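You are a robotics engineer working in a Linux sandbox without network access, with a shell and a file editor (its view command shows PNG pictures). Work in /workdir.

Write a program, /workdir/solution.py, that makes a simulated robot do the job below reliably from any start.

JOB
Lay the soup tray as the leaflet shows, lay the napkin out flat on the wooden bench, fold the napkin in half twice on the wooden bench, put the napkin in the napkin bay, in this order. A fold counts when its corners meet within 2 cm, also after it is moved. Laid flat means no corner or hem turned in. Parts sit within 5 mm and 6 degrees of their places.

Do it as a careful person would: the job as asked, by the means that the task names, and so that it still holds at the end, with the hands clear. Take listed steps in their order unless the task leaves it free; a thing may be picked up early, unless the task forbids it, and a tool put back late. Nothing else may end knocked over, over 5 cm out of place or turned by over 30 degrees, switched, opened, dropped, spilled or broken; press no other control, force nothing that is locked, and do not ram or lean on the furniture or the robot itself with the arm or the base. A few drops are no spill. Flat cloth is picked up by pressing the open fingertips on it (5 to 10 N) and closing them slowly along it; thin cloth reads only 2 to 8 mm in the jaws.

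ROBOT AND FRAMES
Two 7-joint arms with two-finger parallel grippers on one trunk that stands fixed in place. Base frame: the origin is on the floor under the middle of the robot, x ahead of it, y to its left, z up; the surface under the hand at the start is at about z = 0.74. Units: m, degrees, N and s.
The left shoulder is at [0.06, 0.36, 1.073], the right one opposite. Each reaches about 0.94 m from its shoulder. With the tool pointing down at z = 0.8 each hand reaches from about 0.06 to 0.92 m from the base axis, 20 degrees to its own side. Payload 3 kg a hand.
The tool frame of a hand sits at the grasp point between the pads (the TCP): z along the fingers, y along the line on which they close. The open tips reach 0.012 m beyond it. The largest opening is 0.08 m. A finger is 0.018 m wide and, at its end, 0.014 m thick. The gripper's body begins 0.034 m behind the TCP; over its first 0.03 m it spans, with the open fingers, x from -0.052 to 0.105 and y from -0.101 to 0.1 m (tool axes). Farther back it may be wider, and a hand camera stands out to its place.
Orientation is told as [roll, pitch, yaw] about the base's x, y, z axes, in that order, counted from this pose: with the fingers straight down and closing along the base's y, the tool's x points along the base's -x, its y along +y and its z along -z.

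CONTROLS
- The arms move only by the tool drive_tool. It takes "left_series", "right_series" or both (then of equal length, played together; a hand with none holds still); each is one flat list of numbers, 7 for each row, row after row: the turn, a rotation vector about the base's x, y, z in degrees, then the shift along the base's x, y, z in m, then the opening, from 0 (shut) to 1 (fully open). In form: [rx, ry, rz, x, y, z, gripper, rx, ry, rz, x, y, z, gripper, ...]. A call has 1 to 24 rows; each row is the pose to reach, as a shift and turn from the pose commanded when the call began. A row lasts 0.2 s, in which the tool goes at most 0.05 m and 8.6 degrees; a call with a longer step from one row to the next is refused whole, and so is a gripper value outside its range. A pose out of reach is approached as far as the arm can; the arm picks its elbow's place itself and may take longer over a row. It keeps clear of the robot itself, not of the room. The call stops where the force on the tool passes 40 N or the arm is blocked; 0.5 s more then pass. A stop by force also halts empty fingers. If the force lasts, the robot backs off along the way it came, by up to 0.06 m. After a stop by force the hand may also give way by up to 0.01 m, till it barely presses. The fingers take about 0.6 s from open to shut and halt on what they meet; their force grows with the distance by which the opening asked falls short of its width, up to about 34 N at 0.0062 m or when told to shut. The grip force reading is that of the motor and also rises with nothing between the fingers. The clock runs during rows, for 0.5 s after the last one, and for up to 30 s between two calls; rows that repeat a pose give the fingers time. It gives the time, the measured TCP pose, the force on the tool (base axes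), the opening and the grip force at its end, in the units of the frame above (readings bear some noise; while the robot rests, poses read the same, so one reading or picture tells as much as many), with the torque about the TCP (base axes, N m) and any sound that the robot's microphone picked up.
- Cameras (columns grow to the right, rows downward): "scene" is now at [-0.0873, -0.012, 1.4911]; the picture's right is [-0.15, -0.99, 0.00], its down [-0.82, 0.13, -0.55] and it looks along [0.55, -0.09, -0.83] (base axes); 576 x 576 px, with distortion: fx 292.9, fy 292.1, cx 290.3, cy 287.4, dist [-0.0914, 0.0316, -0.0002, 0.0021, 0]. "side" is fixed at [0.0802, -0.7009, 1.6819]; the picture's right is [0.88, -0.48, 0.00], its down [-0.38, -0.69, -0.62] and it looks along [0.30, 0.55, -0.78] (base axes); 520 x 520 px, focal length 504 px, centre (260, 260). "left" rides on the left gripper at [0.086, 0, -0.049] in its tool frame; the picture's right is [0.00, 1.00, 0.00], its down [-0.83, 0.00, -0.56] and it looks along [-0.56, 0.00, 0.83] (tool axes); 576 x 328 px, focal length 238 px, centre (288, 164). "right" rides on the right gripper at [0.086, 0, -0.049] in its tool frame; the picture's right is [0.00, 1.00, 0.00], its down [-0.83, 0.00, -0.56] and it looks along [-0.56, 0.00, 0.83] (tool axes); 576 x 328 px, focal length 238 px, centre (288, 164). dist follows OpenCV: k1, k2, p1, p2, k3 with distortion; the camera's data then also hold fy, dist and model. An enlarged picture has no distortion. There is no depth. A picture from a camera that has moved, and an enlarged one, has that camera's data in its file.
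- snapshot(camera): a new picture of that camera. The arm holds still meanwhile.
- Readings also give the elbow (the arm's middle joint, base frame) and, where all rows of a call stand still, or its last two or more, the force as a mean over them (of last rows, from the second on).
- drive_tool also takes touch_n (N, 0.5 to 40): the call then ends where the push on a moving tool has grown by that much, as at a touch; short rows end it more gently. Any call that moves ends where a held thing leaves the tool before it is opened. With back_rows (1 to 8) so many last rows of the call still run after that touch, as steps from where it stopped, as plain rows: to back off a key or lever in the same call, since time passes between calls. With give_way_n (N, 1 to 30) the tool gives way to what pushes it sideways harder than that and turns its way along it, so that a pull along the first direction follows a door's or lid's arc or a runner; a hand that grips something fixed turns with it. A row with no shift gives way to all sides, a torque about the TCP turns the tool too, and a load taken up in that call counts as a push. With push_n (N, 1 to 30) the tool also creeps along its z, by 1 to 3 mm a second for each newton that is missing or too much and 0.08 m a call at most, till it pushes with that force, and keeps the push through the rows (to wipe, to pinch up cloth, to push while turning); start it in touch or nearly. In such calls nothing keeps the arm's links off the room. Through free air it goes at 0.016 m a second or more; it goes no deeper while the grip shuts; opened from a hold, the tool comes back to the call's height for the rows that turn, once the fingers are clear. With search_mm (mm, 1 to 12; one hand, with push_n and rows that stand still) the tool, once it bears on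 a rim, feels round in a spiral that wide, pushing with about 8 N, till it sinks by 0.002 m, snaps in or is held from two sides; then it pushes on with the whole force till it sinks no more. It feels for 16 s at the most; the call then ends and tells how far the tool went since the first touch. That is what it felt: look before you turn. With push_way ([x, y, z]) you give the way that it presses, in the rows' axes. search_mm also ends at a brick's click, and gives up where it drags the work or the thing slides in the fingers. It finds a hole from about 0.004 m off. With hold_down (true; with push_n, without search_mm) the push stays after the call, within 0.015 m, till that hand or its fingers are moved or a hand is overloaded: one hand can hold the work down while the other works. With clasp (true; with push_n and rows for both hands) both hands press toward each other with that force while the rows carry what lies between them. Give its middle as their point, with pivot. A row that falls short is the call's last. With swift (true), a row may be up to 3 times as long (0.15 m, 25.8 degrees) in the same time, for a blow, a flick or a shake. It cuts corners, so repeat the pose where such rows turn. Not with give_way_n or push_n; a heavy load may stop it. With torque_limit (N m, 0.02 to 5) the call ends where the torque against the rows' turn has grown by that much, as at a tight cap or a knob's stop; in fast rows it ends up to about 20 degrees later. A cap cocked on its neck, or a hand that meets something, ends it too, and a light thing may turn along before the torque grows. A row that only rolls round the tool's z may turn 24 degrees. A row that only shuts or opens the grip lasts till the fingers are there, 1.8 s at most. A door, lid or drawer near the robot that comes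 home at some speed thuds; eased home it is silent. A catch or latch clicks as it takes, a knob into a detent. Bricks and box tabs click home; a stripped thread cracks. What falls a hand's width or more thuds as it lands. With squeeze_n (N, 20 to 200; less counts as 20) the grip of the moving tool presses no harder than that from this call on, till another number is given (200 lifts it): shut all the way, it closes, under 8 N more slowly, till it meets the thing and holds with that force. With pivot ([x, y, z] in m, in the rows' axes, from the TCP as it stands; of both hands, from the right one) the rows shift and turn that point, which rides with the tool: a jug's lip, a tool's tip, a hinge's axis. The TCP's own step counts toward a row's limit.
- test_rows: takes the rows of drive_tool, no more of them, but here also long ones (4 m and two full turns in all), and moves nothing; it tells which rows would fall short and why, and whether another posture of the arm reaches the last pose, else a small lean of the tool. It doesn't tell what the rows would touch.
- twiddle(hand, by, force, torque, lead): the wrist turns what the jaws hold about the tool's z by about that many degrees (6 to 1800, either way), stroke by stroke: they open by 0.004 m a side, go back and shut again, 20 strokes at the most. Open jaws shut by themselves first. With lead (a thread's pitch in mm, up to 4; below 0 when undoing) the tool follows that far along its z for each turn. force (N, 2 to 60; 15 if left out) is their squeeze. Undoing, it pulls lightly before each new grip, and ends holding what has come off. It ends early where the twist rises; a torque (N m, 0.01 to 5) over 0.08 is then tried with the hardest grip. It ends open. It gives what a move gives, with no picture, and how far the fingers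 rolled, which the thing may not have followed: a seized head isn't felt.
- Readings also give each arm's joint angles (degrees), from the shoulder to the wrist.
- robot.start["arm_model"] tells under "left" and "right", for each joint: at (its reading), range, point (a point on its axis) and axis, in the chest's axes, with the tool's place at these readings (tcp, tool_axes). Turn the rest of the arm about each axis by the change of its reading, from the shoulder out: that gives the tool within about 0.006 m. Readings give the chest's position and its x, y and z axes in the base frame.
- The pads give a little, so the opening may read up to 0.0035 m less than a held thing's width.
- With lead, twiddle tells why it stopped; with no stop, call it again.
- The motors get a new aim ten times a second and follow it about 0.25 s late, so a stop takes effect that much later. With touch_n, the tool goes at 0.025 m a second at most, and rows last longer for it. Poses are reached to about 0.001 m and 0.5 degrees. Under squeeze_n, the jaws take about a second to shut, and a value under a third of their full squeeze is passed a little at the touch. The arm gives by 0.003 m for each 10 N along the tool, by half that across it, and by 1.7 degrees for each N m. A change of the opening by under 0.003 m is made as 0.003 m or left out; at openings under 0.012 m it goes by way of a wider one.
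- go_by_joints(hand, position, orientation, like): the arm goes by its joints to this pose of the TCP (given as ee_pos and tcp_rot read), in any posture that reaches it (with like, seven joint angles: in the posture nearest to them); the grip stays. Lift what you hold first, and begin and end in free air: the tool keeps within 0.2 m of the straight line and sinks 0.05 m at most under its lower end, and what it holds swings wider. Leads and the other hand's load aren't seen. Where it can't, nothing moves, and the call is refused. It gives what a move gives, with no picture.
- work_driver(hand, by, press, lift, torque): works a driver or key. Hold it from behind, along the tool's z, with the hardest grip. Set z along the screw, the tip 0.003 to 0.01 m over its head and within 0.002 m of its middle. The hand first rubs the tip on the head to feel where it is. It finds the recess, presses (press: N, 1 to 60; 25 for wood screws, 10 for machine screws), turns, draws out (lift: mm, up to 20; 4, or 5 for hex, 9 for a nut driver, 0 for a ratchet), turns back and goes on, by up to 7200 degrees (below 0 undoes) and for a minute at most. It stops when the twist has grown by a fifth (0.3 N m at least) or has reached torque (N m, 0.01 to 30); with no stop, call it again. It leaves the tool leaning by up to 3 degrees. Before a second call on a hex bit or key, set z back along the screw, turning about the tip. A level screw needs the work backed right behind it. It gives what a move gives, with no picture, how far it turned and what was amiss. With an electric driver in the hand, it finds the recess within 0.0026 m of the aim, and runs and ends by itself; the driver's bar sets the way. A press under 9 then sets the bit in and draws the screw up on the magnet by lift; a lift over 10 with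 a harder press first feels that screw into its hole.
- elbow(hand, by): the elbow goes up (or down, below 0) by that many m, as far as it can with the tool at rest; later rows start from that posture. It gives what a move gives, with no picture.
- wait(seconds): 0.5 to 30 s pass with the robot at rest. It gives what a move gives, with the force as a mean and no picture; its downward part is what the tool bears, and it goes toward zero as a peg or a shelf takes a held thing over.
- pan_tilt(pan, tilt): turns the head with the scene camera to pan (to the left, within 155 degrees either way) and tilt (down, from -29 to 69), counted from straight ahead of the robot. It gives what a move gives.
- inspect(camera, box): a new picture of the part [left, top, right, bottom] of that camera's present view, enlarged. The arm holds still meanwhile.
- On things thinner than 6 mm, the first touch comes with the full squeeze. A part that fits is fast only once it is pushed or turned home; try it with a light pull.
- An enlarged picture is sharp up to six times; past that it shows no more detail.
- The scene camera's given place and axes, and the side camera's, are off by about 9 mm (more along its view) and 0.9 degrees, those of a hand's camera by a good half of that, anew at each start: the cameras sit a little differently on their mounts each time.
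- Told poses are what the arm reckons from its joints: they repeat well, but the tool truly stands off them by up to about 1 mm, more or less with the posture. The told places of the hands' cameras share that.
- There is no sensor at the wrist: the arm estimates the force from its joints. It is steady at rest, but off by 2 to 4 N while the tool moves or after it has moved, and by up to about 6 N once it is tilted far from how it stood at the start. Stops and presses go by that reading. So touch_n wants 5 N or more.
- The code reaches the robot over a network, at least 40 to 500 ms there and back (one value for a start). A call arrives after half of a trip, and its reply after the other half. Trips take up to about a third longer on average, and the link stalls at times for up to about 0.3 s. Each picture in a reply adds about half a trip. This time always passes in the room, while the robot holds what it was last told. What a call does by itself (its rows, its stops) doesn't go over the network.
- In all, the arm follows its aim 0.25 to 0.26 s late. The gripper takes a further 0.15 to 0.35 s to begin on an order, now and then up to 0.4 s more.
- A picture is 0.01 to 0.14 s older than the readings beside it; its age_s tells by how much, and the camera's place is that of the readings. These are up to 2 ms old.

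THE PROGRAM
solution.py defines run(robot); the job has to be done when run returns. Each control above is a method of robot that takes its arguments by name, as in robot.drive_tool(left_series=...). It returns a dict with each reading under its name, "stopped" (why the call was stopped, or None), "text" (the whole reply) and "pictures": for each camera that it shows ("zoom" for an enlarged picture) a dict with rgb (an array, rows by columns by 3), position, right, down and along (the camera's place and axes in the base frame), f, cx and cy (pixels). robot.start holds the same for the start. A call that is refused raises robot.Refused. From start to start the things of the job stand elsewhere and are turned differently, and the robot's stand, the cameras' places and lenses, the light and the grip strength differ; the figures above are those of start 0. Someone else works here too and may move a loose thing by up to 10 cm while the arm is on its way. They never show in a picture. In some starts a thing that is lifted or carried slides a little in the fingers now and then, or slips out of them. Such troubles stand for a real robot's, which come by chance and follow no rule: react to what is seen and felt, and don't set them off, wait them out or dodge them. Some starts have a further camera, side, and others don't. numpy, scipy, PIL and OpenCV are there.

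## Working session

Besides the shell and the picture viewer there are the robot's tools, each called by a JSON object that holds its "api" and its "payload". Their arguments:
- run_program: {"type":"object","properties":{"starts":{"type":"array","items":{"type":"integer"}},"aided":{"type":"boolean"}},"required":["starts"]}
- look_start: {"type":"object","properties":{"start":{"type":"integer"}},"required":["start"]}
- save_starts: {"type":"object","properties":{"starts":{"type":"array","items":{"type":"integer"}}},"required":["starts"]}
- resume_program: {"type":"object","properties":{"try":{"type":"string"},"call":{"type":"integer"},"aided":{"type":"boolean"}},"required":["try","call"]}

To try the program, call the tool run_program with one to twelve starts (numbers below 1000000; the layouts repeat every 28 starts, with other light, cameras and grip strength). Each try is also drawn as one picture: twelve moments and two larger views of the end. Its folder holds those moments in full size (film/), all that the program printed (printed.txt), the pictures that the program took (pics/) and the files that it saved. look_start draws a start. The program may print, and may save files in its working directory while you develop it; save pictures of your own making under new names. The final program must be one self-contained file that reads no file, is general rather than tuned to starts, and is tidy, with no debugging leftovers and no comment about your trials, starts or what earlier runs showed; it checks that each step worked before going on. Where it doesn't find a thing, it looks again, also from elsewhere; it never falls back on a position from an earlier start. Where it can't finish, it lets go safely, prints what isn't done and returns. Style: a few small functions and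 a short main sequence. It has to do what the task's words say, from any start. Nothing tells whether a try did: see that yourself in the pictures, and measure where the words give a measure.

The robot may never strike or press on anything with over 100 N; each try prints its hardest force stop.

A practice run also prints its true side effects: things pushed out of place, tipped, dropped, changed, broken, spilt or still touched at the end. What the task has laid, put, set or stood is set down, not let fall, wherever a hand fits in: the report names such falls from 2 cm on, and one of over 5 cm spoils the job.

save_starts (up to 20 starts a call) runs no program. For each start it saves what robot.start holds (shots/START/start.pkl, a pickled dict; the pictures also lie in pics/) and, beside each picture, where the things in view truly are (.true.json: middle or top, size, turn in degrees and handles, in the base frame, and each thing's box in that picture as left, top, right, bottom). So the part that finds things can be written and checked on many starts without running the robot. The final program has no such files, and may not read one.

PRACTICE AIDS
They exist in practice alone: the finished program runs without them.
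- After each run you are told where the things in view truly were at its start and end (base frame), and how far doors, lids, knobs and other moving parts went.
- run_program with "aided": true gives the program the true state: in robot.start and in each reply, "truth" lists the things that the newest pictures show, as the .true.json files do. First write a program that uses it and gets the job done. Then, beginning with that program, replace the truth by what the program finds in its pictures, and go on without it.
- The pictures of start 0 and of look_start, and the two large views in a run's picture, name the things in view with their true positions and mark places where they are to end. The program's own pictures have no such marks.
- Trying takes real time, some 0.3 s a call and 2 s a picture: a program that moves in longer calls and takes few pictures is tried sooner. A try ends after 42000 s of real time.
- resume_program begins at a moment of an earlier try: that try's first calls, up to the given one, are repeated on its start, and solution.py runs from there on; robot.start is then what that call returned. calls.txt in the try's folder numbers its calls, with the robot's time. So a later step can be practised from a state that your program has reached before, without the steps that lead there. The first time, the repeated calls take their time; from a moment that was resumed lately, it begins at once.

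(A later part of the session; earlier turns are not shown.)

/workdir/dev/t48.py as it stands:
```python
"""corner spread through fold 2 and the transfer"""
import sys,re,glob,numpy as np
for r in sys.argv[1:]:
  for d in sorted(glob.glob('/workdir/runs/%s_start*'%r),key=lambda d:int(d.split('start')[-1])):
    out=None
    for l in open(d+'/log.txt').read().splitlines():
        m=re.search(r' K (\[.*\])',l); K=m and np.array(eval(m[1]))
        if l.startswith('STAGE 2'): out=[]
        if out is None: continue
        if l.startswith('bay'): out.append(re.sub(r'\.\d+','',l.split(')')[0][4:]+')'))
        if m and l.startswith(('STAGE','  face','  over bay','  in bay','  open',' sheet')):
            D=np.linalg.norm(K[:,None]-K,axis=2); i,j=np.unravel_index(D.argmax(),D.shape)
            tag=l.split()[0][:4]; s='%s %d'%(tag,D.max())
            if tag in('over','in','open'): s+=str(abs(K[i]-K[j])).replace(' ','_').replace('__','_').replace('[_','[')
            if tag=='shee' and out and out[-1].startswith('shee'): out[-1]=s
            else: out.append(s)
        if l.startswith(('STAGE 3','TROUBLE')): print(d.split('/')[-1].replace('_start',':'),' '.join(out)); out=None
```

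{"api": "run_program", "payload": {"starts": [24,25,26,27,32,38,39,41,46,49,50,51], "aided": true}}

```text
start 24: the program ran to its end; ended at 1167 s after 562 calls; force stops 1, the hardest at 40 N; side effects: none; picture: runs/095_start24/film.png
truly, at the start (base frame, m): soup tray middle [0.44, -0.137, 0.751], turned -82.0 degrees; straw bowl stand middle [0.285, -0.527, 0.762], turned 62.0 degrees; clay soup bowl middle [0.294, -0.69, 0.777], turned 124.0 degrees; soup bowl lid middle [0.443, -0.566, 0.771], turned -89.0 degrees; sauce dish middle [0.636, -0.533, 0.757], turned -65.0 degrees; sauce dish middle [0.58, -0.68, 0.762], turned 128.0 degrees; sauce dish middle [0.444, -0.691, 0.757], turned -59.0 degrees; cork coaster middle [0.432, -0.462, 0.757], turned -89.0 degrees; red clay tumbler middle [0.516, -0.46, 0.786], turned -89.0 degrees; salt shaker middle [0.536, -0.525, 0.779], turned 53.0 degrees; napkin middle [0.842, 0.299, 0.754], its own corners [[0.824, 0.255, 0.741], [0.759, 0.301, 0.741], [0.775, 0.439, 0.741], [0.962, 0.26, 0.741]], 39% lying open; wooden bench top [0.63, -0.2, 0.74], turned -90.0 degrees; napkin bay top [0.385, -0.082, 0.746], turned -82.0 degrees; table ware board middle [0.439, -0.548, 0.745], turned -89.0 degrees; tray leaflet middle [0.778, -0.193, 0.873], turned -97.0 degrees
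truly, at the end (base frame, m): soup tray middle [0.44, -0.137, 0.751], turned -82.0 degrees; straw bowl stand middle [0.285, -0.527, 0.762], turned 62.0 degrees; clay soup bowl middle [0.294, -0.69, 0.777], turned 124.0 degrees; soup bowl lid middle [0.443, -0.566, 0.771], turned -89.0 degrees; sauce dish middle [0.636, -0.533, 0.757], turned -65.0 degrees; sauce dish middle [0.58, -0.68, 0.762], turned 128.0 degrees; sauce dish middle [0.444, -0.691, 0.757], turned -59.0 degrees; cork coaster middle [0.432, -0.462, 0.757], turned -89.0 degrees; red clay tumbler middle [0.516, -0.46, 0.786], turned -89.0 degrees; salt shaker middle [0.536, -0.525, 0.779], turned 53.0 degrees; napkin middle [0.385, -0.074, 0.753], its own corners [[0.416, 0.017, 0.747], [0.419, 0.016, 0.751], [0.429, 0.01, 0.749], [0.427, 0.009, 0.751]], 24% lying open; wooden bench top [0.63, -0.2, 0.74], turned -90.0 degrees; napkin bay top [0.385, -0.082, 0.746], turned -82.0 degrees; table ware board middle [0.439, -0.548, 0.745], turned -89.0 degrees

start 25: the program ran to its end; ended at 1216 s after 637 calls; force stops 0; side effects: none; picture: runs/095_start25/film.png
truly, at the start (base frame, m): soup tray middle [0.504, -0.088, 0.751], turned 95.0 degrees; straw bowl stand middle [0.378, -0.387, 0.762], turned -87.0 degrees; clay soup bowl middle [0.353, -0.53, 0.781], turned 116.0 degrees; soup bowl lid middle [0.492, -0.51, 0.771], turned -92.0 degrees; sauce dish middle [0.637, -0.489, 0.767], turned 69.0 degrees; sauce dish middle [0.622, -0.566, 0.767], turned -92.0 degrees; sauce dish middle [0.545, -0.583, 0.767], turned -92.0 degrees; cork coaster middle [0.486, -0.406, 0.757], turned -92.0 degrees; red clay tumbler middle [0.593, -0.38, 0.786], turned -164.0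 degrees; salt shaker middle [0.716, -0.45, 0.769], turned -102.0 degrees; napkin middle [0.826, 0.347, 0.756], its own corners [[0.795, 0.313, 0.741], [0.743, 0.365, 0.751], [0.843, 0.463, 0.741], [0.904, 0.255, 0.741]], 35% lying open; wooden bench top [0.68, -0.15, 0.74], turned -90.0 degrees; napkin bay top [0.556, -0.146, 0.746], turned 95.0 degrees; table ware board middle [0.49, -0.492, 0.745], turned -92.0 degrees; tray leaflet middle [0.835, -0.103, 0.873], turned -82.0 degrees
truly, at the end (base frame, m): soup tray middle [0.504, -0.088, 0.751], turned 95.0 degrees; straw bowl stand middle [0.378, -0.387, 0.762], turned -87.0 degrees; clay soup bowl middle [0.353, -0.53, 0.781], turned 116.0 degrees; soup bowl lid middle [0.492, -0.51, 0.771], turned -92.0 degrees; sauce dish middle [0.637, -0.489, 0.767], turned 69.0 degrees; sauce dish middle [0.622, -0.566, 0.767], turned -92.0 degrees; sauce dish middle [0.545, -0.583, 0.767], turned -92.0 degrees; cork coaster middle [0.486, -0.406, 0.757], turned -92.0 degrees; red clay tumbler middle [0.593, -0.38, 0.786], turned -164.0 degrees; salt shaker middle [0.716, -0.45, 0.769], turned -102.0 degrees; napkin middle [0.481, 0.349, 0.742], its own corners [[0.605, 0.492, 0.741], [0.334, 0.501, 0.741], [0.333, 0.196, 0.741], [0.599, 0.217, 0.741]], 94% lying open; wooden bench top [0.68, -0.15, 0.74], turned -90.0 degrees; napkin bay top [0.556, -0.146, 0.746], turned 95.0 degrees; table ware board middle [0.49, -0.492, 0.745], turned -92.0 degrees

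start 26: the program ran to its end; ended at 1152 s after 593 calls; force stops 0; side effects: none; picture: runs/095_start26/film.png
truly, at the start (base frame, m): soup tray middle [0.422, -0.038, 0.751], turned -83.0 degrees; straw bowl stand middle [0.313, -0.315, 0.76], turned 165.0 degrees; clay soup bowl middle [0.301, -0.506, 0.781], turned -178.0 degrees; soup bowl lid middle [0.443, -0.463, 0.771], turned -90.0 degrees; sauce dish middle [0.588, -0.348, 0.767], turned -84.0 degrees; sauce dish middle [0.576, -0.46, 0.767], turned 56.0 degrees; sauce dish middle [0.491, -0.588, 0.762], turned -174.0 degrees; cork coaster middle [0.423, -0.314, 0.755], turned 130.0 degrees; red clay tumbler middle [0.657, -0.486, 0.776], turned -170.0 degrees; salt shaker middle [0.671, -0.414, 0.769], turned 59.0 degrees; napkin middle [0.776, 0.39, 0.756], its own corners [[0.737, 0.376, 0.741], [0.705, 0.445, 0.741], [0.741, 0.46, 0.752], [0.858, 0.278, 0.741]], 32% lying open; wooden bench top [0.63, -0.1, 0.74], turned -90.0 degrees; napkin bay top [0.368, 0.018, 0.746], turned -83.0 degrees; tray leaflet middle [0.754, -0.103, 0.873], turned -94.0 degrees; table ware board middle [0.44, -0.445, 0.745], turned -90.0 degrees
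truly, at the end (base frame, m): soup tray middle [0.422, -0.038, 0.751], turned -83.0 degrees; straw bowl stand middle [0.313, -0.315, 0.76], turned 165.0 degrees; clay soup bowl middle [0.301, -0.506, 0.781], turned -178.0 degrees; soup bowl lid middle [0.443, -0.463, 0.771], turned -90.0 degrees; sauce dish middle [0.588, -0.348, 0.767], turned -84.0 degrees; sauce dish middle [0.576, -0.46, 0.767], turned 56.0 degrees; sauce dish middle [0.491, -0.588, 0.762], turned -174.0 degrees; cork coaster middle [0.423, -0.314, 0.755], turned 130.0 degrees; red clay tumbler middle [0.657, -0.486, 0.776], turned -170.0 degrees; salt shaker middle [0.671, -0.414, 0.769], turned 59.0 degrees; napkin middle [0.539, 0.308, 0.75], its own corners [[0.426, 0.441, 0.741], [0.547, 0.277, 0.741], [0.568, 0.22, 0.741], [0.671, 0.368, 0.741]], 40% lying open; wooden bench top [0.63, -0.1, 0.74], turned -90.0 degrees; napkin bay top [0.368, 0.018, 0.746], turned -83.0 degrees; table ware board middle [0.44, -0.445, 0.745], turned -90.0 degrees; tray leaflet middle [0.754, -0.103, 0.873], turned -94.0 degrees

start 27: the program ran to its end; ended at 750 s after 388 calls; force stops 0; side effects: napkin is still touched; picture: runs/095_start27/film.png
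truly, at the start (base frame, m): soup tray middle [0.412, -0.153, 0.751], turned -89.0 degrees; straw bowl stand middle [0.328, -0.429, 0.762], turned -90.0 degrees; clay soup bowl middle [0.332, -0.557, 0.781], turned -90.0 degrees; soup bowl lid middle [0.443, -0.513, 0.771], turned -90.0 degrees; sauce dish middle [0.663, -0.478, 0.757], turned 93.0 degrees; sauce dish middle [0.552, -0.634, 0.762], turned -176.0 degrees; sauce dish middle [0.44, -0.633, 0.762], turned -14.0 degrees; cork coaster middle [0.434, -0.409, 0.757], turned -90.0 degrees; red clay tumbler middle [0.537, -0.405, 0.786], turned 1.0 degrees; salt shaker middle [0.599, -0.535, 0.779], turned -14.0 degrees; napkin middle [0.837, 0.349, 0.757], its own corners [[0.818, 0.308, 0.741], [0.762, 0.353, 0.741], [0.766, 0.47, 0.764], [0.936, 0.292, 0.741]], 32% lying open; wooden bench top [0.63, -0.15, 0.74], turned -90.0 degrees; napkin bay top [0.364, -0.091, 0.746], turned -89.0 degrees; tray leaflet middle [0.776, -0.127, 0.873], turned -74.0 degrees; table ware board middle [0.44, -0.495, 0.745], turned -90.0 degrees
truly, at the end (base frame, m): soup tray middle [0.412, -0.153, 0.751], turned -89.0 degrees; straw bowl stand middle [0.328, -0.429, 0.762], turned -90.0 degrees; clay soup bowl middle [0.332, -0.557, 0.781], turned -90.0 degrees; soup bowl lid middle [0.443, -0.513, 0.771], turned -90.0 degrees; sauce dish middle [0.663, -0.478, 0.757], turned 93.0 degrees; sauce dish middle [0.552, -0.634, 0.762], turned -176.0 degrees; sauce dish middle [0.44, -0.633, 0.762], turned -14.0 degrees; cork coaster middle [0.434, -0.409, 0.757], turned -90.0 degrees; red clay tumbler middle [0.537, -0.405, 0.786], turned 1.0 degrees; salt shaker middle [0.599, -0.535, 0.779], turned -14.0 degrees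; napkin middle [0.479, 0.239, 0.747], its own corners [[0.543, 0.315, 0.743], [0.473, 0.225, 0.741], [0.443, 0.052, 0.742], [0.343, 0.231, 0.741]], 49% lying open; wooden bench top [0.63, -0.15, 0.74], turned -90.0 degrees; napkin bay top [0.364, -0.091, 0.746], turned -89.0 degrees

start 32: the program ran to its end; ended at 1282 s after 665 calls; force stops 0; side effects: none; picture: runs/095_start32/film.png
truly, at the start (base frame, m): soup tray middle [0.407, -0.07, 0.751], turned -90.0 degrees; straw bowl stand middle [0.328, -0.379, 0.762], turned -90.0 degrees; clay soup bowl middle [0.306, -0.55, 0.781], turned -68.0 degrees; soup bowl lid middle [0.443, -0.463, 0.771], turned -90.0 degrees; sauce dish middle [0.556, -0.407, 0.767], turned 140.0 degrees; sauce dish middle [0.575, -0.515, 0.767], turned -90.0 degrees; sauce dish middle [0.447, -0.589, 0.757], turned -46.0 degrees; cork coaster middle [0.434, -0.359, 0.757], turned -90.0 degrees; red clay tumbler middle [0.669, -0.376, 0.776], turned 114.0 degrees; salt shaker middle [0.671, -0.511, 0.769], turned -133.0 degrees; napkin middle [0.813, 0.384, 0.757], its own corners [[0.787, 0.36, 0.741], [0.762, 0.389, 0.758], [0.758, 0.452, 0.742], [0.905, 0.324, 0.741]], 28% lying open; wooden bench top [0.63, -0.1, 0.74], turned -90.0 degrees; napkin bay top [0.361, -0.008, 0.746], turned -90.0 degrees; tray leaflet middle [0.732, -0.098, 0.873], turned -91.0 degrees; table ware board middle [0.44, -0.445, 0.745], turned -90.0 degrees; yellow t-shirt middle [0.769, -0.635, 0.775], its own corners (two of the hem, then the upper outer ends) [[0.689, -0.63, 0.742], [0.764, -0.612, 0.741], [0.786, -0.733, 0.741], [0.709, -0.562, 0.743]], the middle of its top edge [0.861, -0.687, 0.742], 17% lying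 open
truly, at the end (base frame, m): soup tray middle [0.407, -0.07, 0.751], turned -90.0 degrees; straw bowl stand middle [0.328, -0.379, 0.762], turned -90.0 degrees; clay soup bowl middle [0.306, -0.55, 0.781], turned -68.0 degrees; soup bowl lid middle [0.443, -0.463, 0.771], turned -90.0 degrees; sauce dish middle [0.556, -0.407, 0.767], turned 140.0 degrees; sauce dish middle [0.575, -0.515, 0.767], turned -90.0 degrees; sauce dish middle [0.447, -0.589, 0.757], turned -46.0 degrees; cork coaster middle [0.434, -0.359, 0.757], turned -90.0 degrees; red clay tumbler middle [0.669, -0.376, 0.776], turned 114.0 degrees; salt shaker middle [0.671, -0.511, 0.769], turned -133.0 degrees; napkin middle [0.362, -0.001, 0.752], its own corners [[0.421, 0.073, 0.76], [0.424, 0.077, 0.749], [0.421, 0.082, 0.75], [0.405, 0.068, 0.746]], 24% lying open; wooden bench top [0.63, -0.1, 0.74], turned -90.0 degrees; napkin bay top [0.361, -0.008, 0.746], turned -90.0 degrees; table ware board middle [0.44, -0.445, 0.745], turned -90.0 degrees; yellow t-shirt middle [0.769, -0.635, 0.775], its own corners (two of the hem, then the upper outer ends) [[0.689, -0.63, 0.742], [0.764, -0.612, 0.741], [0.786, -0.733, 0.741], [0.709, -0.562, 0.743]], the middle of its top edge [0.861, -0.687, 0.742], 17% lying open

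start 38: the program ran to its end; ended at 1189 s after 533 calls; force stops 0; side effects: none; picture: runs/095_start38/film.png
truly, at the start (base frame, m): soup tray middle [0.431, -0.054, 0.751], turned -79.0 degrees; straw bowl stand middle [0.289, -0.376, 0.762], turned 167.0 degrees; clay soup bowl middle [0.295, -0.587, 0.777], turned -36.0 degrees; soup bowl lid middle [0.443, -0.463, 0.771], turned -90.0 degrees; sauce dish middle [0.619, -0.403, 0.763], turned 99.0 degrees; sauce dish middle [0.548, -0.487, 0.767], turned -67.0 degrees; sauce dish middle [0.487, -0.58, 0.762], turned 51.0 degrees; cork coaster middle [0.434, -0.359, 0.757], turned -90.0 degrees; red clay tumbler middle [0.518, -0.359, 0.786], turned -90.0 degrees; salt shaker middle [0.658, -0.477, 0.769], turned 71.0 degrees; napkin middle [0.823, 0.377, 0.753], its own corners [[0.784, 0.352, 0.741], [0.755, 0.426, 0.741], [0.836, 0.527, 0.741], [0.901, 0.28, 0.741]], 38% lying open; wooden bench top [0.63, -0.1, 0.74], turned -90.0 degrees; napkin bay top [0.372, -0.002, 0.746], turned -79.0 degrees; tray leaflet middle [0.762, -0.067, 0.873], turned -82.0 degrees; table ware board middle [0.44, -0.445, 0.745], turned -90.0 degrees
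truly, at the end (base frame, m): soup tray middle [0.431, -0.054, 0.751], turned -79.0 degrees; straw bowl stand middle [0.289, -0.376, 0.762], turned 167.0 degrees; clay soup bowl middle [0.295, -0.587, 0.777], turned -36.0 degrees; soup bowl lid middle [0.443, -0.463, 0.771], turned -90.0 degrees; sauce dish middle [0.619, -0.403, 0.763], turned 99.0 degrees; sauce dish middle [0.548, -0.487, 0.767], turned -67.0 degrees; sauce dish middle [0.487, -0.58, 0.762], turned 51.0 degrees; cork coaster middle [0.434, -0.359, 0.757], turned -90.0 degrees; red clay tumbler middle [0.518, -0.359, 0.786], turned -90.0 degrees; salt shaker middle [0.658, -0.477, 0.769], turned 71.0 degrees; napkin middle [0.509, 0.41, 0.743], its own corners [[0.396, 0.585, 0.744], [0.61, 0.517, 0.741], [0.633, 0.236, 0.741], [0.345, 0.289, 0.748]], 88% lying open; wooden bench top [0.63, -0.1, 0.74], turned -90.0 degrees; napkin bay top [0.372, -0.002, 0.746], turned -79.0 degrees; table ware board middle [0.44, -0.445, 0.745], turned -90.0 degrees; tray leaflet middle [0.762, -0.067, 0.873], turned -82.0 degrees

start 39: the program ran to its end; ended at 1300 s after 649 calls; force stops 0; side effects: none; picture: runs/095_start39/film.png
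truly, at the start (base frame, m): soup tray middle [0.439, 0.071, 0.751], turned -75.0 degrees; straw bowl stand middle [0.305, -0.295, 0.762], turned -86.0 degrees; clay soup bowl middle [0.296, -0.448, 0.781], turned -156.0 degrees; soup bowl lid middle [0.425, -0.371, 0.771], turned -86.0 degrees; sauce dish middle [0.566, -0.275, 0.767], turned 21.0 degrees; sauce dish middle [0.56, -0.415, 0.767], turned -86.0 degrees; sauce dish middle [0.553, -0.487, 0.757], turned 91.0 degrees; cork coaster middle [0.409, -0.268, 0.757], turned -86.0 degrees; red clay tumbler middle [0.489, -0.255, 0.786], turned 1.0 degrees; salt shaker middle [0.648, -0.347, 0.769], turned -42.0 degrees; napkin middle [0.774, 0.465, 0.754], its own corners [[0.736, 0.44, 0.741], [0.692, 0.497, 0.753], [0.79, 0.607, 0.741], [0.866, 0.376, 0.741]], 37% lying open; wooden bench top [0.63, 0.0, 0.74], turned -90.0 degrees; napkin bay top [0.377, 0.119, 0.746], turned -75.0 degrees; tray leaflet middle [0.778, 0.003, 0.873], turned -88.0 degrees; table ware board middle [0.421, -0.354, 0.745], turned -86.0 degrees
truly, at the end (base frame, m): soup tray middle [0.439, 0.071, 0.751], turned -75.0 degrees; straw bowl stand middle [0.305, -0.295, 0.762], turned -86.0 degrees; clay soup bowl middle [0.296, -0.448, 0.781], turned -156.0 degrees; soup bowl lid middle [0.425, -0.371, 0.771], turned -86.0 degrees; sauce dish middle [0.566, -0.275, 0.767], turned 21.0 degrees; sauce dish middle [0.56, -0.415, 0.767], turned -86.0 degrees; sauce dish middle [0.553, -0.487, 0.757], turned 91.0 degrees; cork coaster middle [0.409, -0.268, 0.757], turned -86.0 degrees; red clay tumbler middle [0.489, -0.255, 0.786], turned 1.0 degrees; salt shaker middle [0.648, -0.347, 0.769], turned -42.0 degrees; napkin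 middle [0.602, 0.561, 0.741], its own corners [[0.672, 0.712, 0.725], [0.67, 0.41, 0.741], [0.671, 0.409, 0.743], [0.676, 0.698, 0.736]], 52% lying open; wooden bench top [0.63, 0.0, 0.74], turned -90.0 degrees; napkin bay top [0.377, 0.119, 0.746], turned -75.0 degrees; table ware board middle [0.421, -0.354, 0.745], turned -86.0 degrees; yellow t-shirt middle [0.769, -0.535, 0.775], its own corners (two of the hem, then the upper outer ends) [[0.688, -0.53, 0.742], [0.764, -0.512, 0.741], [0.785, -0.633, 0.741], [0.708, -0.462, 0.743]], the middle of its top edge [0.861, -0.587, 0.742], 17% lying open

start 41: the program ran to its end; ended at 1194 s after 558 calls; force stops 0; side effects: none; picture: runs/095_start41/film.png
truly, at the start (base frame, m): soup tray middle [0.462, -0.021, 0.751], turned 87.0 degrees; straw bowl stand middle [0.328, -0.379, 0.762], turned -90.0 degrees; clay soup bowl middle [0.283, -0.579, 0.778], turned 178.0 degrees; soup bowl lid middle [0.443, -0.463, 0.771], turned -90.0 degrees; sauce dish middle [0.681, -0.464, 0.757], turned 21.0 degrees; sauce dish middle [0.541, -0.559, 0.767], turned 68.0 degrees; sauce dish middle [0.413, -0.584, 0.762], turned -105.0 degrees; cork coaster middle [0.434, -0.359, 0.757], turned -90.0 degrees; red clay tumbler middle [0.518, -0.359, 0.786], turned -90.0 degrees; salt shaker middle [0.65, -0.393, 0.757], turned 80.0 degrees; napkin middle [0.815, 0.35, 0.755], its own corners [[0.795, 0.305, 0.741], [0.73, 0.351, 0.741], [0.773, 0.383, 0.772], [0.936, 0.319, 0.742]], 33% lying open; wooden bench top [0.63, -0.1, 0.74], turned -90.0 degrees; napkin bay top [0.505, -0.085, 0.746], turned 87.0 degrees; tray leaflet middle [0.773, -0.178, 0.873], turned -94.0 degrees; table ware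 board middle [0.44, -0.445, 0.745], turned -90.0 degrees
truly, at the end (base frame, m): soup tray middle [0.462, -0.021, 0.751], turned 87.0 degrees; straw bowl stand middle [0.328, -0.379, 0.762], turned -90.0 degrees; clay soup bowl middle [0.283, -0.579, 0.778], turned 178.0 degrees; soup bowl lid middle [0.443, -0.463, 0.771], turned -90.0 degrees; sauce dish middle [0.681, -0.464, 0.757], turned 21.0 degrees; sauce dish middle [0.541, -0.559, 0.767], turned 68.0 degrees; sauce dish middle [0.413, -0.584, 0.762], turned -105.0 degrees; cork coaster middle [0.434, -0.359, 0.757], turned -90.0 degrees; red clay tumbler middle [0.518, -0.359, 0.786], turned -90.0 degrees; salt shaker middle [0.65, -0.393, 0.757], turned 80.0 degrees; napkin middle [0.481, 0.337, 0.742], its own corners [[0.635, 0.218, 0.742], [0.342, 0.184, 0.741], [0.333, 0.49, 0.741], [0.617, 0.469, 0.741]], 89% lying open; wooden bench top [0.63, -0.1, 0.74], turned -90.0 degrees; napkin bay top [0.505, -0.085, 0.746], turned 87.0 degrees; table ware board middle [0.44, -0.445, 0.745], turned -90.0 degrees; tray leaflet middle [0.773, -0.178, 0.873], turned -94.0 degrees

start 46: the program ran to its end; ended at 1199 s after 642 calls; force stops 0; side effects: none; picture: runs/095_start46/film.png
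truly, at the start (base frame, m): soup tray middle [0.432, -0.034, 0.751], turned -179.0 degrees; straw bowl stand middle [0.328, -0.379, 0.762], turned -90.0 degrees; clay soup bowl middle [0.289, -0.595, 0.776], turned -143.0 degrees; soup bowl lid middle [0.443, -0.463, 0.771], turned -90.0 degrees; sauce dish middle [0.629, -0.43, 0.757], turned -17.0 degrees; sauce dish middle [0.554, -0.464, 0.767], turned -179.0 degrees; sauce dish middle [0.462, -0.587, 0.757], turned -13.0 degrees; cork coaster middle [0.43, -0.34, 0.757], turned 94.0 degrees; red clay tumbler middle [0.509, -0.339, 0.786], turned -2.0 degrees; salt shaker middle [0.635, -0.353, 0.769], turned -138.0 degrees; napkin middle [0.806, 0.356, 0.754], its own corners [[0.768, 0.331, 0.74], [0.716, 0.378, 0.761], [0.8, 0.514, 0.741], [0.915, 0.277, 0.741]], 40% lying open; wooden bench top [0.63, -0.1, 0.74], turned -90.0 degrees; napkin bay top [0.492, 0.015, 0.746], turned -179.0 degrees; tray leaflet middle [0.76, -0.019, 0.873], turned -96.0 degrees; table ware board middle [0.44, -0.445, 0.745], turned -90.0 degrees
truly, at the end (base frame, m): soup tray middle [0.432, -0.034, 0.751], turned -179.0 degrees; straw bowl stand middle [0.328, -0.379, 0.762], turned -90.0 degrees; clay soup bowl middle [0.289, -0.595, 0.776], turned -143.0 degrees; soup bowl lid middle [0.443, -0.463, 0.771], turned -90.0 degrees; sauce dish middle [0.629, -0.43, 0.757], turned -17.0 degrees; sauce dish middle [0.554, -0.464, 0.767], turned -179.0 degrees; sauce dish middle [0.462, -0.587, 0.757], turned -13.0 degrees; cork coaster middle [0.43, -0.34, 0.757], turned 94.0 degrees; red clay tumbler middle [0.509, -0.339, 0.786], turned -2.0 degrees; salt shaker middle [0.635, -0.353, 0.769], turned -138.0 degrees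; napkin middle [0.538, 0.364, 0.741], its own corners [[0.325, 0.318, 0.741], [0.582, 0.156, 0.741], [0.75, 0.411, 0.744], [0.499, 0.549, 0.741]], 100% lying open; wooden bench top [0.63, -0.1, 0.74], turned -90.0 degrees; napkin bay top [0.492, 0.015, 0.746], turned -179.0 degrees; table ware board middle [0.44, -0.445, 0.745], turned -90.0 degrees

start 49: the program ran to its end; ended at 1163 s after 559 calls; force stops 0; side effects: none; picture: runs/095_start49/film.png
truly, at the start (base frame, m): soup tray middle [0.446, -0.054, 0.751], turned 100.0 degrees; straw bowl stand middle [0.318, -0.383, 0.762], turned -88.0 degrees; clay soup bowl middle [0.327, -0.51, 0.781], turned -88.0 degrees; soup bowl lid middle [0.436, -0.462, 0.771], turned -88.0 degrees; sauce dish middle [0.654, -0.365, 0.757], turned -71.0 degrees; sauce dish middle [0.57, -0.509, 0.767], turned -88.0 degrees; sauce dish middle [0.458, -0.587, 0.757], turned 119.0 degrees; cork coaster middle [0.423, -0.359, 0.757], turned -88.0 degrees; red clay tumbler middle [0.507, -0.355, 0.786], turned -88.0 degrees; salt shaker middle [0.572, -0.349, 0.779], turned -88.0 degrees; napkin middle [0.81, 0.37, 0.757], its own corners [[0.773, 0.35, 0.741], [0.748, 0.423, 0.741], [0.787, 0.449, 0.743], [0.861, 0.271, 0.741]], 29% lying open; wooden bench top [0.63, -0.1, 0.74], turned -90.0 degrees; napkin bay top [0.503, -0.107, 0.746], turned 100.0 degrees; tray leaflet middle [0.783, -0.066, 0.873], turned -100.0 degrees; table ware board middle [0.433, -0.444, 0.745], turned -88.0 degrees
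truly, at the end (base frame, m): soup tray middle [0.446, -0.054, 0.751], turned 100.0 degrees; straw bowl stand middle [0.318, -0.383, 0.762], turned -88.0 degrees; clay soup bowl middle [0.327, -0.51, 0.781], turned -88.0 degrees; soup bowl lid middle [0.436, -0.462, 0.771], turned -88.0 degrees; sauce dish middle [0.654, -0.365, 0.757], turned -71.0 degrees; sauce dish middle [0.57, -0.509, 0.767], turned -88.0 degrees; sauce dish middle [0.458, -0.587, 0.757], turned 119.0 degrees; cork coaster middle [0.423, -0.359, 0.757], turned -88.0 degrees; red clay tumbler middle [0.507, -0.355, 0.786], turned -88.0 degrees; salt shaker middle [0.572, -0.349, 0.779], turned -88.0 degrees; napkin middle [0.479, 0.315, 0.745], its own corners [[0.33, 0.436, 0.741], [0.579, 0.379, 0.77], [0.638, 0.2, 0.741], [0.341, 0.19, 0.745]], 72% lying open; wooden bench top [0.63, -0.1, 0.74], turned -90.0 degrees; napkin bay top [0.503, -0.107, 0.746], turned 100.0 degrees; table ware board middle [0.433, -0.444, 0.745], turned -88.0 degrees

start 50: the program ran to its end; ended at 1179 s after 602 calls; force stops 0; side effects: none; picture: runs/095_start50/film.png
truly, at the start (base frame, m): soup tray middle [0.479, -0.099, 0.751], turned 107.0 degrees; straw bowl stand middle [0.378, -0.379, 0.762], turned -90.0 degrees; clay soup bowl middle [0.382, -0.507, 0.781], turned -90.0 degrees; soup bowl lid middle [0.493, -0.463, 0.771], turned -90.0 degrees; sauce dish middle [0.625, -0.425, 0.767], turned -90.0 degrees; sauce dish middle [0.615, -0.555, 0.767], turned 92.0 degrees; sauce dish middle [0.548, -0.535, 0.767], turned -90.0 degrees; cork coaster middle [0.484, -0.359, 0.757], turned -90.0 degrees; red clay tumbler middle [0.721, -0.405, 0.776], turned 157.0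 degrees; salt shaker middle [0.679, -0.492, 0.769], turned 6.0 degrees; napkin middle [0.812, 0.377, 0.757], its own corners [[0.798, 0.33, 0.74], [0.737, 0.368, 0.742], [0.76, 0.524, 0.741], [0.913, 0.341, 0.741]], 33% lying open; wooden bench top [0.68, -0.1, 0.74], turned -90.0 degrees; napkin bay top [0.541, -0.145, 0.746], turned 107.0 degrees; tray leaflet middle [0.807, -0.134, 0.873], turned -96.0 degrees; table ware board middle [0.49, -0.445, 0.745], turned -90.0 degrees
truly, at the end (base frame, m): soup tray middle [0.479, -0.099, 0.751], turned 107.0 degrees; straw bowl stand middle [0.378, -0.379, 0.762], turned -90.0 degrees; clay soup bowl middle [0.382, -0.507, 0.781], turned -90.0 degrees; soup bowl lid middle [0.493, -0.463, 0.771], turned -90.0 degrees; sauce dish middle [0.625, -0.425, 0.767], turned -90.0 degrees; sauce dish middle [0.615, -0.555, 0.767], turned 92.0 degrees; sauce dish middle [0.548, -0.535, 0.767], turned -90.0 degrees; cork coaster middle [0.484, -0.359, 0.757], turned -90.0 degrees; red clay tumbler middle [0.721, -0.405, 0.776], turned 157.0 degrees; salt shaker middle [0.679, -0.492, 0.769], turned 6.0 degrees; napkin middle [0.576, 0.32, 0.742], its own corners [[0.662, 0.123, 0.741], [0.416, 0.256, 0.751], [0.487, 0.513, 0.741], [0.769, 0.406, 0.747]], 94% lying open; wooden bench top [0.68, -0.1, 0.74], turned -90.0 degrees; napkin bay top [0.541, -0.145, 0.746], turned 107.0 degrees; table ware board middle [0.49, -0.445, 0.745], turned -90.0 degrees

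start 51: the program ran to its end; ended at 1354 s after 692 calls; force stops 0; side effects: none; picture: runs/095_start51/film.png
truly, at the start (base frame, m): soup tray middle [0.482, -0.157, 0.751], turned 105.0 degrees; straw bowl stand middle [0.378, -0.429, 0.762], turned -90.0 degrees; clay soup bowl middle [0.337, -0.583, 0.781], turned 19.0 degrees; soup bowl lid middle [0.493, -0.513, 0.771], turned -90.0 degrees; sauce dish middle [0.703, -0.463, 0.757], turned 74.0 degrees; sauce dish middle [0.61, -0.639, 0.757], turned 112.0 degrees; sauce dish middle [0.515, -0.63, 0.762], turned -37.0 degrees; cork coaster middle [0.484, -0.409, 0.757], turned -90.0 degrees; red clay tumbler middle [0.698, -0.551, 0.776], turned 100.0 degrees; salt shaker middle [0.633, -0.405, 0.779], turned -90.0 degrees; napkin middle [0.831, 0.359, 0.756], its own corners [[0.792, 0.322, 0.741], [0.745, 0.39, 0.748], [0.867, 0.434, 0.746], [0.898, 0.257, 0.741]], 36% lying open; wooden bench top [0.68, -0.15, 0.74], turned -90.0 degrees; napkin bay top [0.543, -0.205, 0.746], turned 105.0 degrees; table ware board middle [0.49, -0.495, 0.745], turned -90.0 degrees; tray leaflet middle [0.835, -0.19, 0.873], turned -102.0 degrees
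truly, at the end (base frame, m): soup tray middle [0.482, -0.157, 0.751], turned 105.0 degrees; straw bowl stand middle [0.378, -0.429, 0.762], turned -90.0 degrees; clay soup bowl middle [0.337, -0.583, 0.781], turned 19.0 degrees; soup bowl lid middle [0.493, -0.513, 0.771], turned -90.0 degrees; sauce dish middle [0.703, -0.463, 0.757], turned 74.0 degrees; sauce dish middle [0.61, -0.639, 0.757], turned 112.0 degrees; sauce dish middle [0.515, -0.63, 0.762], turned -37.0 degrees; cork coaster middle [0.484, -0.409, 0.757], turned -90.0 degrees; red clay tumbler middle [0.698, -0.551, 0.776], turned 100.0 degrees; salt shaker middle [0.633, -0.405, 0.779], turned -90.0 degrees; napkin middle [0.547, -0.22, 0.749], its own corners [[0.506, -0.312, 0.755], [0.505, -0.314, 0.755], [0.511, -0.305, 0.756], [0.51, -0.29, 0.749]], 26% lying open; wooden bench top [0.68, -0.15, 0.74], turned -90.0 degrees; napkin bay top [0.543, -0.205, 0.746], turned 105.0 degrees; table ware board middle [0.49, -0.495, 0.745], turned -90.0 degrees
```

```bash
cd /workdir; python tools/seq.py 095 | sed -E 's/2H\(sc[0-9.]+ //g; s/v[0-9]+:0?//g' | cut -c1-900; python dev/t48.py 095 | cut -c1-200; grep -h -A12 CRASH runs/095_start*/log.txt | cut -c1-200 | tail -20
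```

```text
start24 .39 1H .38 1H .31 L46 s1 w164 c1 .60 L32 s-1 w117 c1 .53 L1 s-1 w243 c2 .98 L60 s1 w279 c2 1.01 **S0 t=445 [304,305,297,303,433,422] .53 **S1 t=501 [306,5,303,9,311,298] .27 **S2 t=547 [5,4,2,4,5,4] .25 **S3 t=607 [6,5,3,4,3,8] DONE .24 1H .46 L87 s-1 w143 c1 .47 L49 s1 w230 c2 .81 L15 s-1 w217 c1 .95 L9 s-1 w275 c2 1.01 **S0 t=991 [300,303,301,300,426,424] .52 **S1 t=1047 [8,302,2,300,302,300] .26 **S2 t=1098 [6,5,7,8,3,6] .24 **S3 t=1159 [5,12,3,14,15,11] DONE
start25 .32 1H .49 1H !miss .49 1H .27 L83 s1 w125 c0 !carry .19 1H .40 L52 s1 w189 c1 .89 L62 s-1 w217 c1 .99 **S0 t=367 [297,293,297,296,416,421] .51 **S1 t=425 [12,301,8,301,304,298] .26 **S2 t=464 [19,23,4,15,16,19] .22 **S3 t=528 [17,11,4,22,23,10] DONE .22 1H .33 L46 s-1 w191 c1 .91 L0 s-1 w257 c2 .97 L76 s1 w260 c1 .97 L73 s-1 w274 c2 .97 L-8 s-1 w265 c1 .96 L-7 s-1 w277 c2 .97 L-9 s-1 w266 c2 .87 L70 s1 w264 c1 .98 L67 s-1 w243 c1 .97
start26 .33 1H .44 1H !miss .45 L63 s-1 w183 c0 .64 L26 s-1 w166 c1 .61 L-10 s-1 w159 c1 .69 L69 s-1 w158 c2 .67 L-1 s1 w251 c1 .89 L50 s-1 w234 c1 1.02 **S0 t=530 [299,303,305,302,426,429] .53 **S1 t=583 [8,301,5,300,298,303] .26 **S2 t=621 [7,12,5,9,9,9] .20 **S3 t=676 [10,9,2,14,12,10] DONE .20 1H !miss .20 1H .46 L6 s-1 w177 c1 !carry .24 L83 s1 w118 c1 .44 1H .27 L58 s-1 w194 c0 .41 L83 s-1 w135 c1 .40 L2 s-1 w159 c1 .43 L67 s-1 w118 c1 .39
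start27 .34 1H .40 L54 s1 w119 c0 .48 L43 s-1 w223 c2 .92 L1 s-1 w278 c2 .99 L43 s1 w270 c2 1.00 L48 s-1 w263 c1 1.03 **S0 t=440 [304,306,295,293,430,416] .53 **S1 t=494 [4,306,25,289,305,291] .27 **S2 t=540 [7,3,23,22,4,24] .22 **S3 t=599 [5,4,23,22,2,26] DONE .21 1H !miss .21 1H .44 L47 s1 w160 c0
start32 .28 1H .32 1H .29 L40 s1 w116 c0 .32 L55 s1 w164 c1 .46 L52 s1 w168 c0 .64 L44 s-1 w193 c1 .77 L61 s1 w249 c1 .92 L46 s-1 w264 c1 .91 L53 s1 w243 c1 .92 L50 s-1 w264 c1 1.00 **S0 t=644 [300,305,292,293,426,415] .51 **S1 t=697 [8,301,24,288,304,286] .26 **S2 t=741 [6,6,23,18,8,20] .25 **S3 t=800 [9,5,24,26,10,23] DONE .24 1H !miss .24 1H .36 1H !miss .37 L32 s1 w185 c0 .52 L56 s1 w213 c1 .90 L73 s-1 w274 c2 1.01 **S0 t=1113 [302,305,298,301,428,424] .52 **S1 t=1174 [12,305,25,291,308,289] .26 **S2 t=1219 [14,1,24,24,15,23] .25 **S3 t=1276 [12,6,22,22,13,21] DONE
start38 .36 1H .40 1H .32 L70 s-1 w198 c1 .43 L91 s-1 w214 c1 .40 L84 s-1 w191 c1 .38 L86 s-1 w163 c1 .43 L-5 s-1 w151 c1 .75 L65 s-1 w166 c1 .63 1H .53 L8 s-1 w127 c1 .66 L7 s-1 w273 c2 .90 L72 s1 w259 c1 .97 L40 s-1 w190 c1 .92 L1 s-1 w263 c1 .96 L83 s-1 w203 c1 .86 L1 s-1 w265 c1 .90
start39 .37 1H .48 1H .40 1H .35 1H .38 1H .38 1H .39 1H .28 1H .29 1H .35 1H .39 L79 s-1 w211 c0 .52 L44 s1 w225 c1 .82 L72 s1 w243 c0 .93 L75 s1 w262 c2 .98 L70 s1 w276 c2 1.00 L68 s1 w279 c2 .99 L69 s1 w277 c2 1.00 L70 s1 w279 c2 1.01 L69 s1 w278 c2 1.01 L70 s1 w276 c2 1.01 L69 s1 w278 c2 1.00 **S0 t=1213 [302,304,279,288,428,400] .52 **S1 t=1262 [304,2,289,18,306,287] .50 !get .49
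start41 .34 1H .43 L31 s1 w185 c1 .52 L41 s-1 w243 c1 .81 L70 s1 w242 c1 .99 **S0 t=324 [297,303,297,276,432,396] .51 **S1 t=385 [298,12,303,22,308,293] .26 **S2 t=430 [17,10,30,25,10,26] .24 **S3 t=501 [16,7,17,16,14,15] DONE .23 1H .40 1H .59 L109 s1 w160 c0 .97 L60 s-1 w200 c1 .90 L-1 s-1 w204 c0 .86 L-3 s-1 w222 c1 .94 L-8 s-1 w224 c1 .94 L3 s-1 w215 c0 .87 L-1 s-1 w229 c0 .90 L1 s-1 w224 c1 .92
start46 .38 1H !miss .41 1H !miss .41 1H .32 1H .60 L103 s1 w124 c0 .75 L58 s-1 w246 c1 .96 L58 s1 w276 c2 1.02 **S0 t=353 [305,304,304,300,430,429] .51 **S1 t=399 [306,3,304,2,306,304] .26 **S2 t=442 [12,2,9,4,10,11] .25 **S3 t=499 [11,5,8,3,7,12] DONE .23 1H !miss .23 1H .18 1H .24 1H .33 1H .41 L122 s1 w139 c0 .59 L43 s-1 w149 c2 .67 L61 s-1 w154 c1 .71 L5 s-1 w209 c0 .64 L42 s1 w256 c1 1.01 L60 s-1 w271 c2 1.03 L58 s-1 w280 c2 1.03 L57 s-1 w282 c2 1.03
start49 .28 1H .58 L8 s-1 w158 c2 .92 L0 s-1 w269 c2 .93 L79 s1 w278 c2 .98 L71 s-1 w282 c2 .98 L80 s1 w280 c2 1.00 L75 s-1 w282 c2 .98 L81 s1 w281 c2 1.03 **S0 t=614 [295,289,307,302,427,416] .52 **S1 t=674 [297,7,307,10,302,302] .26 **S2 t=718 [8,9,14,7,7,13] .21 **S3 t=783 [10,4,13,3,10,12] DONE .20 1H .40 1H .40 1H !miss .40 1H .36 L67 s-1 w156 c1 .64 L19 s-1 w120 c0 .63 L68 s-1 w132 c0 .73
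start50 .33 1H .41 L56 s1 w163 c0 .35 1H .29 1H .33 L67 s1 w116 c1 .41 L38 s1 w136 c1 .44 L51 s-1 w127 c1 .55 L0 s-1 w226 c2 .93 L0 s-1 w267 c1 .98 L70 s1 w226 c1 .99 L65 s-1 w244 c1 .98 L71 s1 w231 c1 .96 L69 s-1 w277 c2 1.01 L69 s1 w226 c1 .97 L68 s-1 w276 c2 1.00 L69 s1 w227 c1 .94 L69 s-1 w264 c2 1.01 L69 s1 w228 c1 .96
start51 .34 1H .48 L45 s-1 w141 c0 .76 L2 s-1 w281 c2 1.03 **S0 t=231 [303,307,306,303,431,432] .52 **S1 t=292 [2,305,2,304,303,306] .27 **S2 t=335 [5,8,2,6,8,7] .22 **S3 t=401 [6,8,6,9,8,10] DONE .22 1H .41 L68 s-1 w202 c1 .54 L64 s1 w130 c1 .46 1H .27 L80 s-1 w140 c0 .42 L63 s1 w155 c1 .79 L140 s1 w224 c1 1.01 **S0 t=826 [299,304,296,291,428,413] .52 **S1 t=879 [4,305,12,295,307,293] .26 **S2 t=923 [6,17,4,8,11,15] .19 **S3 t=987 [10,25,8,16,17,20] !the napkin did not come to lie w .18 1H .44 L9 s-1 w118 c1 .87 L15 s-1 w246 c1 .99 **S0 t=1185 [295,303,288,295,418,416] .51 **S1 t=1237 [2,303,13,297,302,298] .26 **S2 t=1281 [2,9,23,29,7,30] .26 **S3 t=1346 [2,11,17,23,9,25] DONE
095:24 STAG 5 shee 9 face 24 (458 40) over 21[0_9_19] in 27[5_13_24] open 12[9_2_8] shee 8 STAG 8
095:24 STAG 7 shee 25 face 11 (458 40) over 15[3_10_12] in 19[4_11_15] open 10[8_4_5] shee 14 STAG 14
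095:25 STAG 22 shee 22 face 26 (274 0) over 43[11_40_13] in 36[5_34_13] open 32[10_22_21] shee 22 STAG 22
095:26 STAG 11 shee 16 face 15 (456 40) over 44[30_22_25] in 23[2_13_19] open 10[3_6_8] shee 13 STAG 13
095:27 STAG 24 shee 24 face 28 (451 40) over 35[25_3_25] in 37[23_6_29] open 29[20_7_21] shee 25 STAG 25
095:32 STAG 23 shee 21 face 34 (449 40) over 44[25_13_35] in 44[25_13_34] open 24[21_10_6] shee 25 STAG 25
095:32 STAG 24 shee 27 face 35 (449 40) over 46[20_18_38] in 45[20_18_37] open 35[27_11_21] shee 21 STAG 21
095:41 STAG 29 shee 36 face 34 (266 33) over 33[23_24_6] in 39[16_34_13] open 24[5_23_8] shee 17 STAG 17
095:46 STAG 11 shee 15 face 26 (451 40) over 36[1_25_26] in 38[4_26_28] open 21[14_13_10] shee 12 STAG 12
095:49 STAG 13 shee 21 face 22 (370 18) over 34[28_5_20] in 20[12_9_14] open 24[10_3_22] shee 12 STAG 12
095:51 STAG 8 shee 10 face 16 (284 -12) over 36[21_30_1] in 30[20_22_4] open 49[19_40_23] shee 9 STAG 9
095:51 STAG 17 shee 25 face 28 (284 -12) over 34[6_34_5] in 30[6_29_9] open 39[5_21_33] shee 25 STAG 25
095:51 STAG 30 shee 28 face 26 (284 -12) over 27[13_9_23] in 27[9_7_25] open 26[9_5_24] shee 25 STAG 25
```

```bash
cd /workdir && for d in runs/095_start*; do awk -v d=${d##*start} '/^EARS/{e=$0} /^flat\?/{f=$0} /^STAGE 0/{print d, e, "|", substr($0,index($0,"top"),45); k=substr($0,index($0," K "))} /^STAGE 1/{print "      ", k, "->", substr($0,index($0," d "))}' $d/log.txt; done | cut -c1-250
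```

```text
24 EARS v27 ((2 3) (0.9 2) (2.4 2) (2.5 4)) | top 0.747 d [304, 305, 297, 303, 433, 422] K 
        K [[396, 355, 742], [499, 69, 741], [787, 169, 741], [684, 448, 742]] ->  d [306, 5, 303, 9, 311, 298] K [[636, 447, 741], [636, 141, 741], [638, 136, 741], [639, 439, 743]]
24 EARS v59 ((1.2 3) (2.8 1) (2 3) (2.4 0)) | top 0.748 d [300, 303, 301, 300, 426, 424] K 
        K [[363, 203, 742], [622, 52, 748], [775, 313, 742], [514, 462, 743]] ->  d [8, 302, 2, 300, 302, 300] K [[636, 140, 741], [639, 140, 748], [637, 442, 741], [636, 440, 741]]
25 EARS v22 ((1.5 2) (0.6 4) (1 9) (2.2 2)) | top 0.753 d [297, 293, 297, 296, 416, 421] K 
        K [[376, 523, 748], [668, 469, 742], [613, 181, 745], [320, 232, 749]] ->  d [12, 301, 8, 301, 304, 298] K [[630, 465, 741], [639, 462, 749], [639, 161, 746], [634, 164, 741]]
26 EARS v27 ((3.3 5) (2.7 5) (3.5 1) (2.2 0)) | top 0.751 d [299, 303, 305, 302, 426, 429] K 
        K [[401, 558, 748], [682, 455, 741], [578, 170, 745], [292, 276, 741]] ->  d [8, 301, 5, 300, 298, 303] K [[632, 480, 754], [639, 483, 757], [639, 182, 745], [636, 180, 741]]
27 EARS v33 ((1.2 0) (1.9 3) (1.3 15) (1.4 3)) | top 0.762 d [304, 306, 295, 293, 430, 416] K 
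        K [[580, 503, 741], [776, 271, 743], [541, 75, 742], [362, 309, 762]] ->  d [4, 306, 25, 289, 305, 291] K [[636, 435, 741], [636, 436, 745], [638, 130, 745], [619, 146, 741]]
32 EARS v25 ((1.4 4) (1.2 3) (1.5 1) (3.2 8)) | top 0.754 d [300, 305, 292, 293, 426, 415] K 
        K [[526, 563, 744], [750, 363, 742], [545, 137, 742], [336, 340, 754]] ->  d [8, 301, 24, 288, 304, 286] K [[633, 455, 743], [638, 452, 748], [636, 151, 750], [621, 167, 741]]
32 EARS v54 ((2.8 0) (0.9 0) (4.4 3) (0.7 2)) | top 0.752 d [302, 305, 298, 301, 428, 424] K 
        K [[522, 556, 749], [751, 359, 743], [551, 129, 742], [328, 326, 751]] ->  d [12, 305, 25, 291, 308, 289] K [[632, 458, 741], [640, 455, 750], [636, 150, 741], [618, 167, 740]]
39 EARS v84 ((1.8 4) (8.1 21) (2 2) (3.5 5)) | top 0.749 d [302, 304, 279, 288, 428, 400] K 
        K [[454, 669, 745], [346, 387, 742], [630, 279, 743], [714, 545, 741]] ->  d [304, 2, 289, 18, 306, 287] K [[697, 561, 741], [594, 275, 741], [594, 273, 742], [696, 543, 741]]
41 EARS v19 ((1.4 3) (2.2 7) (2 18) (4 2)) | top 0.758 d [297, 303, 297, 276, 432, 396] K 
        K [[793, 486, 741], [706, 202, 747], [413, 280, 741], [526, 554, 758]] ->  d [298, 12, 303, 22, 308, 293] K [[635, 506, 743], [631, 208, 749], [633, 198, 742], [614, 500, 744]]
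46 EARS v28 ((2.8 2) (2.7 4) (4.3 1) (2.3 3)) | top 0.748 d [305, 304, 304, 300, 430, 429] K 
        K [[500, 559, 741], [345, 296, 741], [608, 143, 743], [759, 407, 741]] ->  d [306, 3, 304, 2, 306, 304] K [[679, 491, 741], [628, 189, 741], [629, 189, 744], [680, 489, 741]]
49 EARS v51 ((2.9 3) (6.7 13) (2.7 2) (2.6 0)) | top 0.753 d [295, 289, 307, 302, 427, 416] K 
        K [[658, 191, 750], [734, 476, 741], [461, 570, 741], [369, 277, 741]] ->  d [297, 7, 307, 10, 302, 302] K [[633, 212, 750], [633, 509, 742], [638, 514, 741], [633, 207, 741]]
51 EARS v20 ((1.5 4) (3.6 6) (1.7 3) (1.2 2)) | top 0.747 d [303, 307, 306, 303, 431, 432] K 
        K [[560, 505, 741], [822, 353, 741], [667, 88, 741], [404, 245, 741]] ->  d [2, 305, 2, 304, 303, 306] K [[637, 436, 741], [638, 438, 742], [638, 133, 741], [636, 132, 741]]
51 EARS v48 ((8.3 11) (4.3 3) (3.4 5) (2.1 3)) | top 0.752 d [299, 304, 296, 291, 428, 413] K 
        K [[873, 268, 741], [632, 445, 745], [450, 202, 744], [696, 37, 741]] ->  d [4, 305, 12, 295, 307, 293] K [[638, 438, 741], [635, 436, 741], [635, 131, 741], [634, 143, 742]]
51 EARS v72 ((2.8 3) (1 6) (5.9 6) (3.5 3)) | top 0.754 d [295, 303, 288, 295, 418, 416] K 
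        K [[639, 106, 741], [380, 247, 741], [530, 510, 741], [779, 365, 754]] ->  d [2, 303, 13, 297, 302, 298] K [[636, 132, 745], [635, 131, 744], [631, 434, 746], [631, 429, 758]]
```

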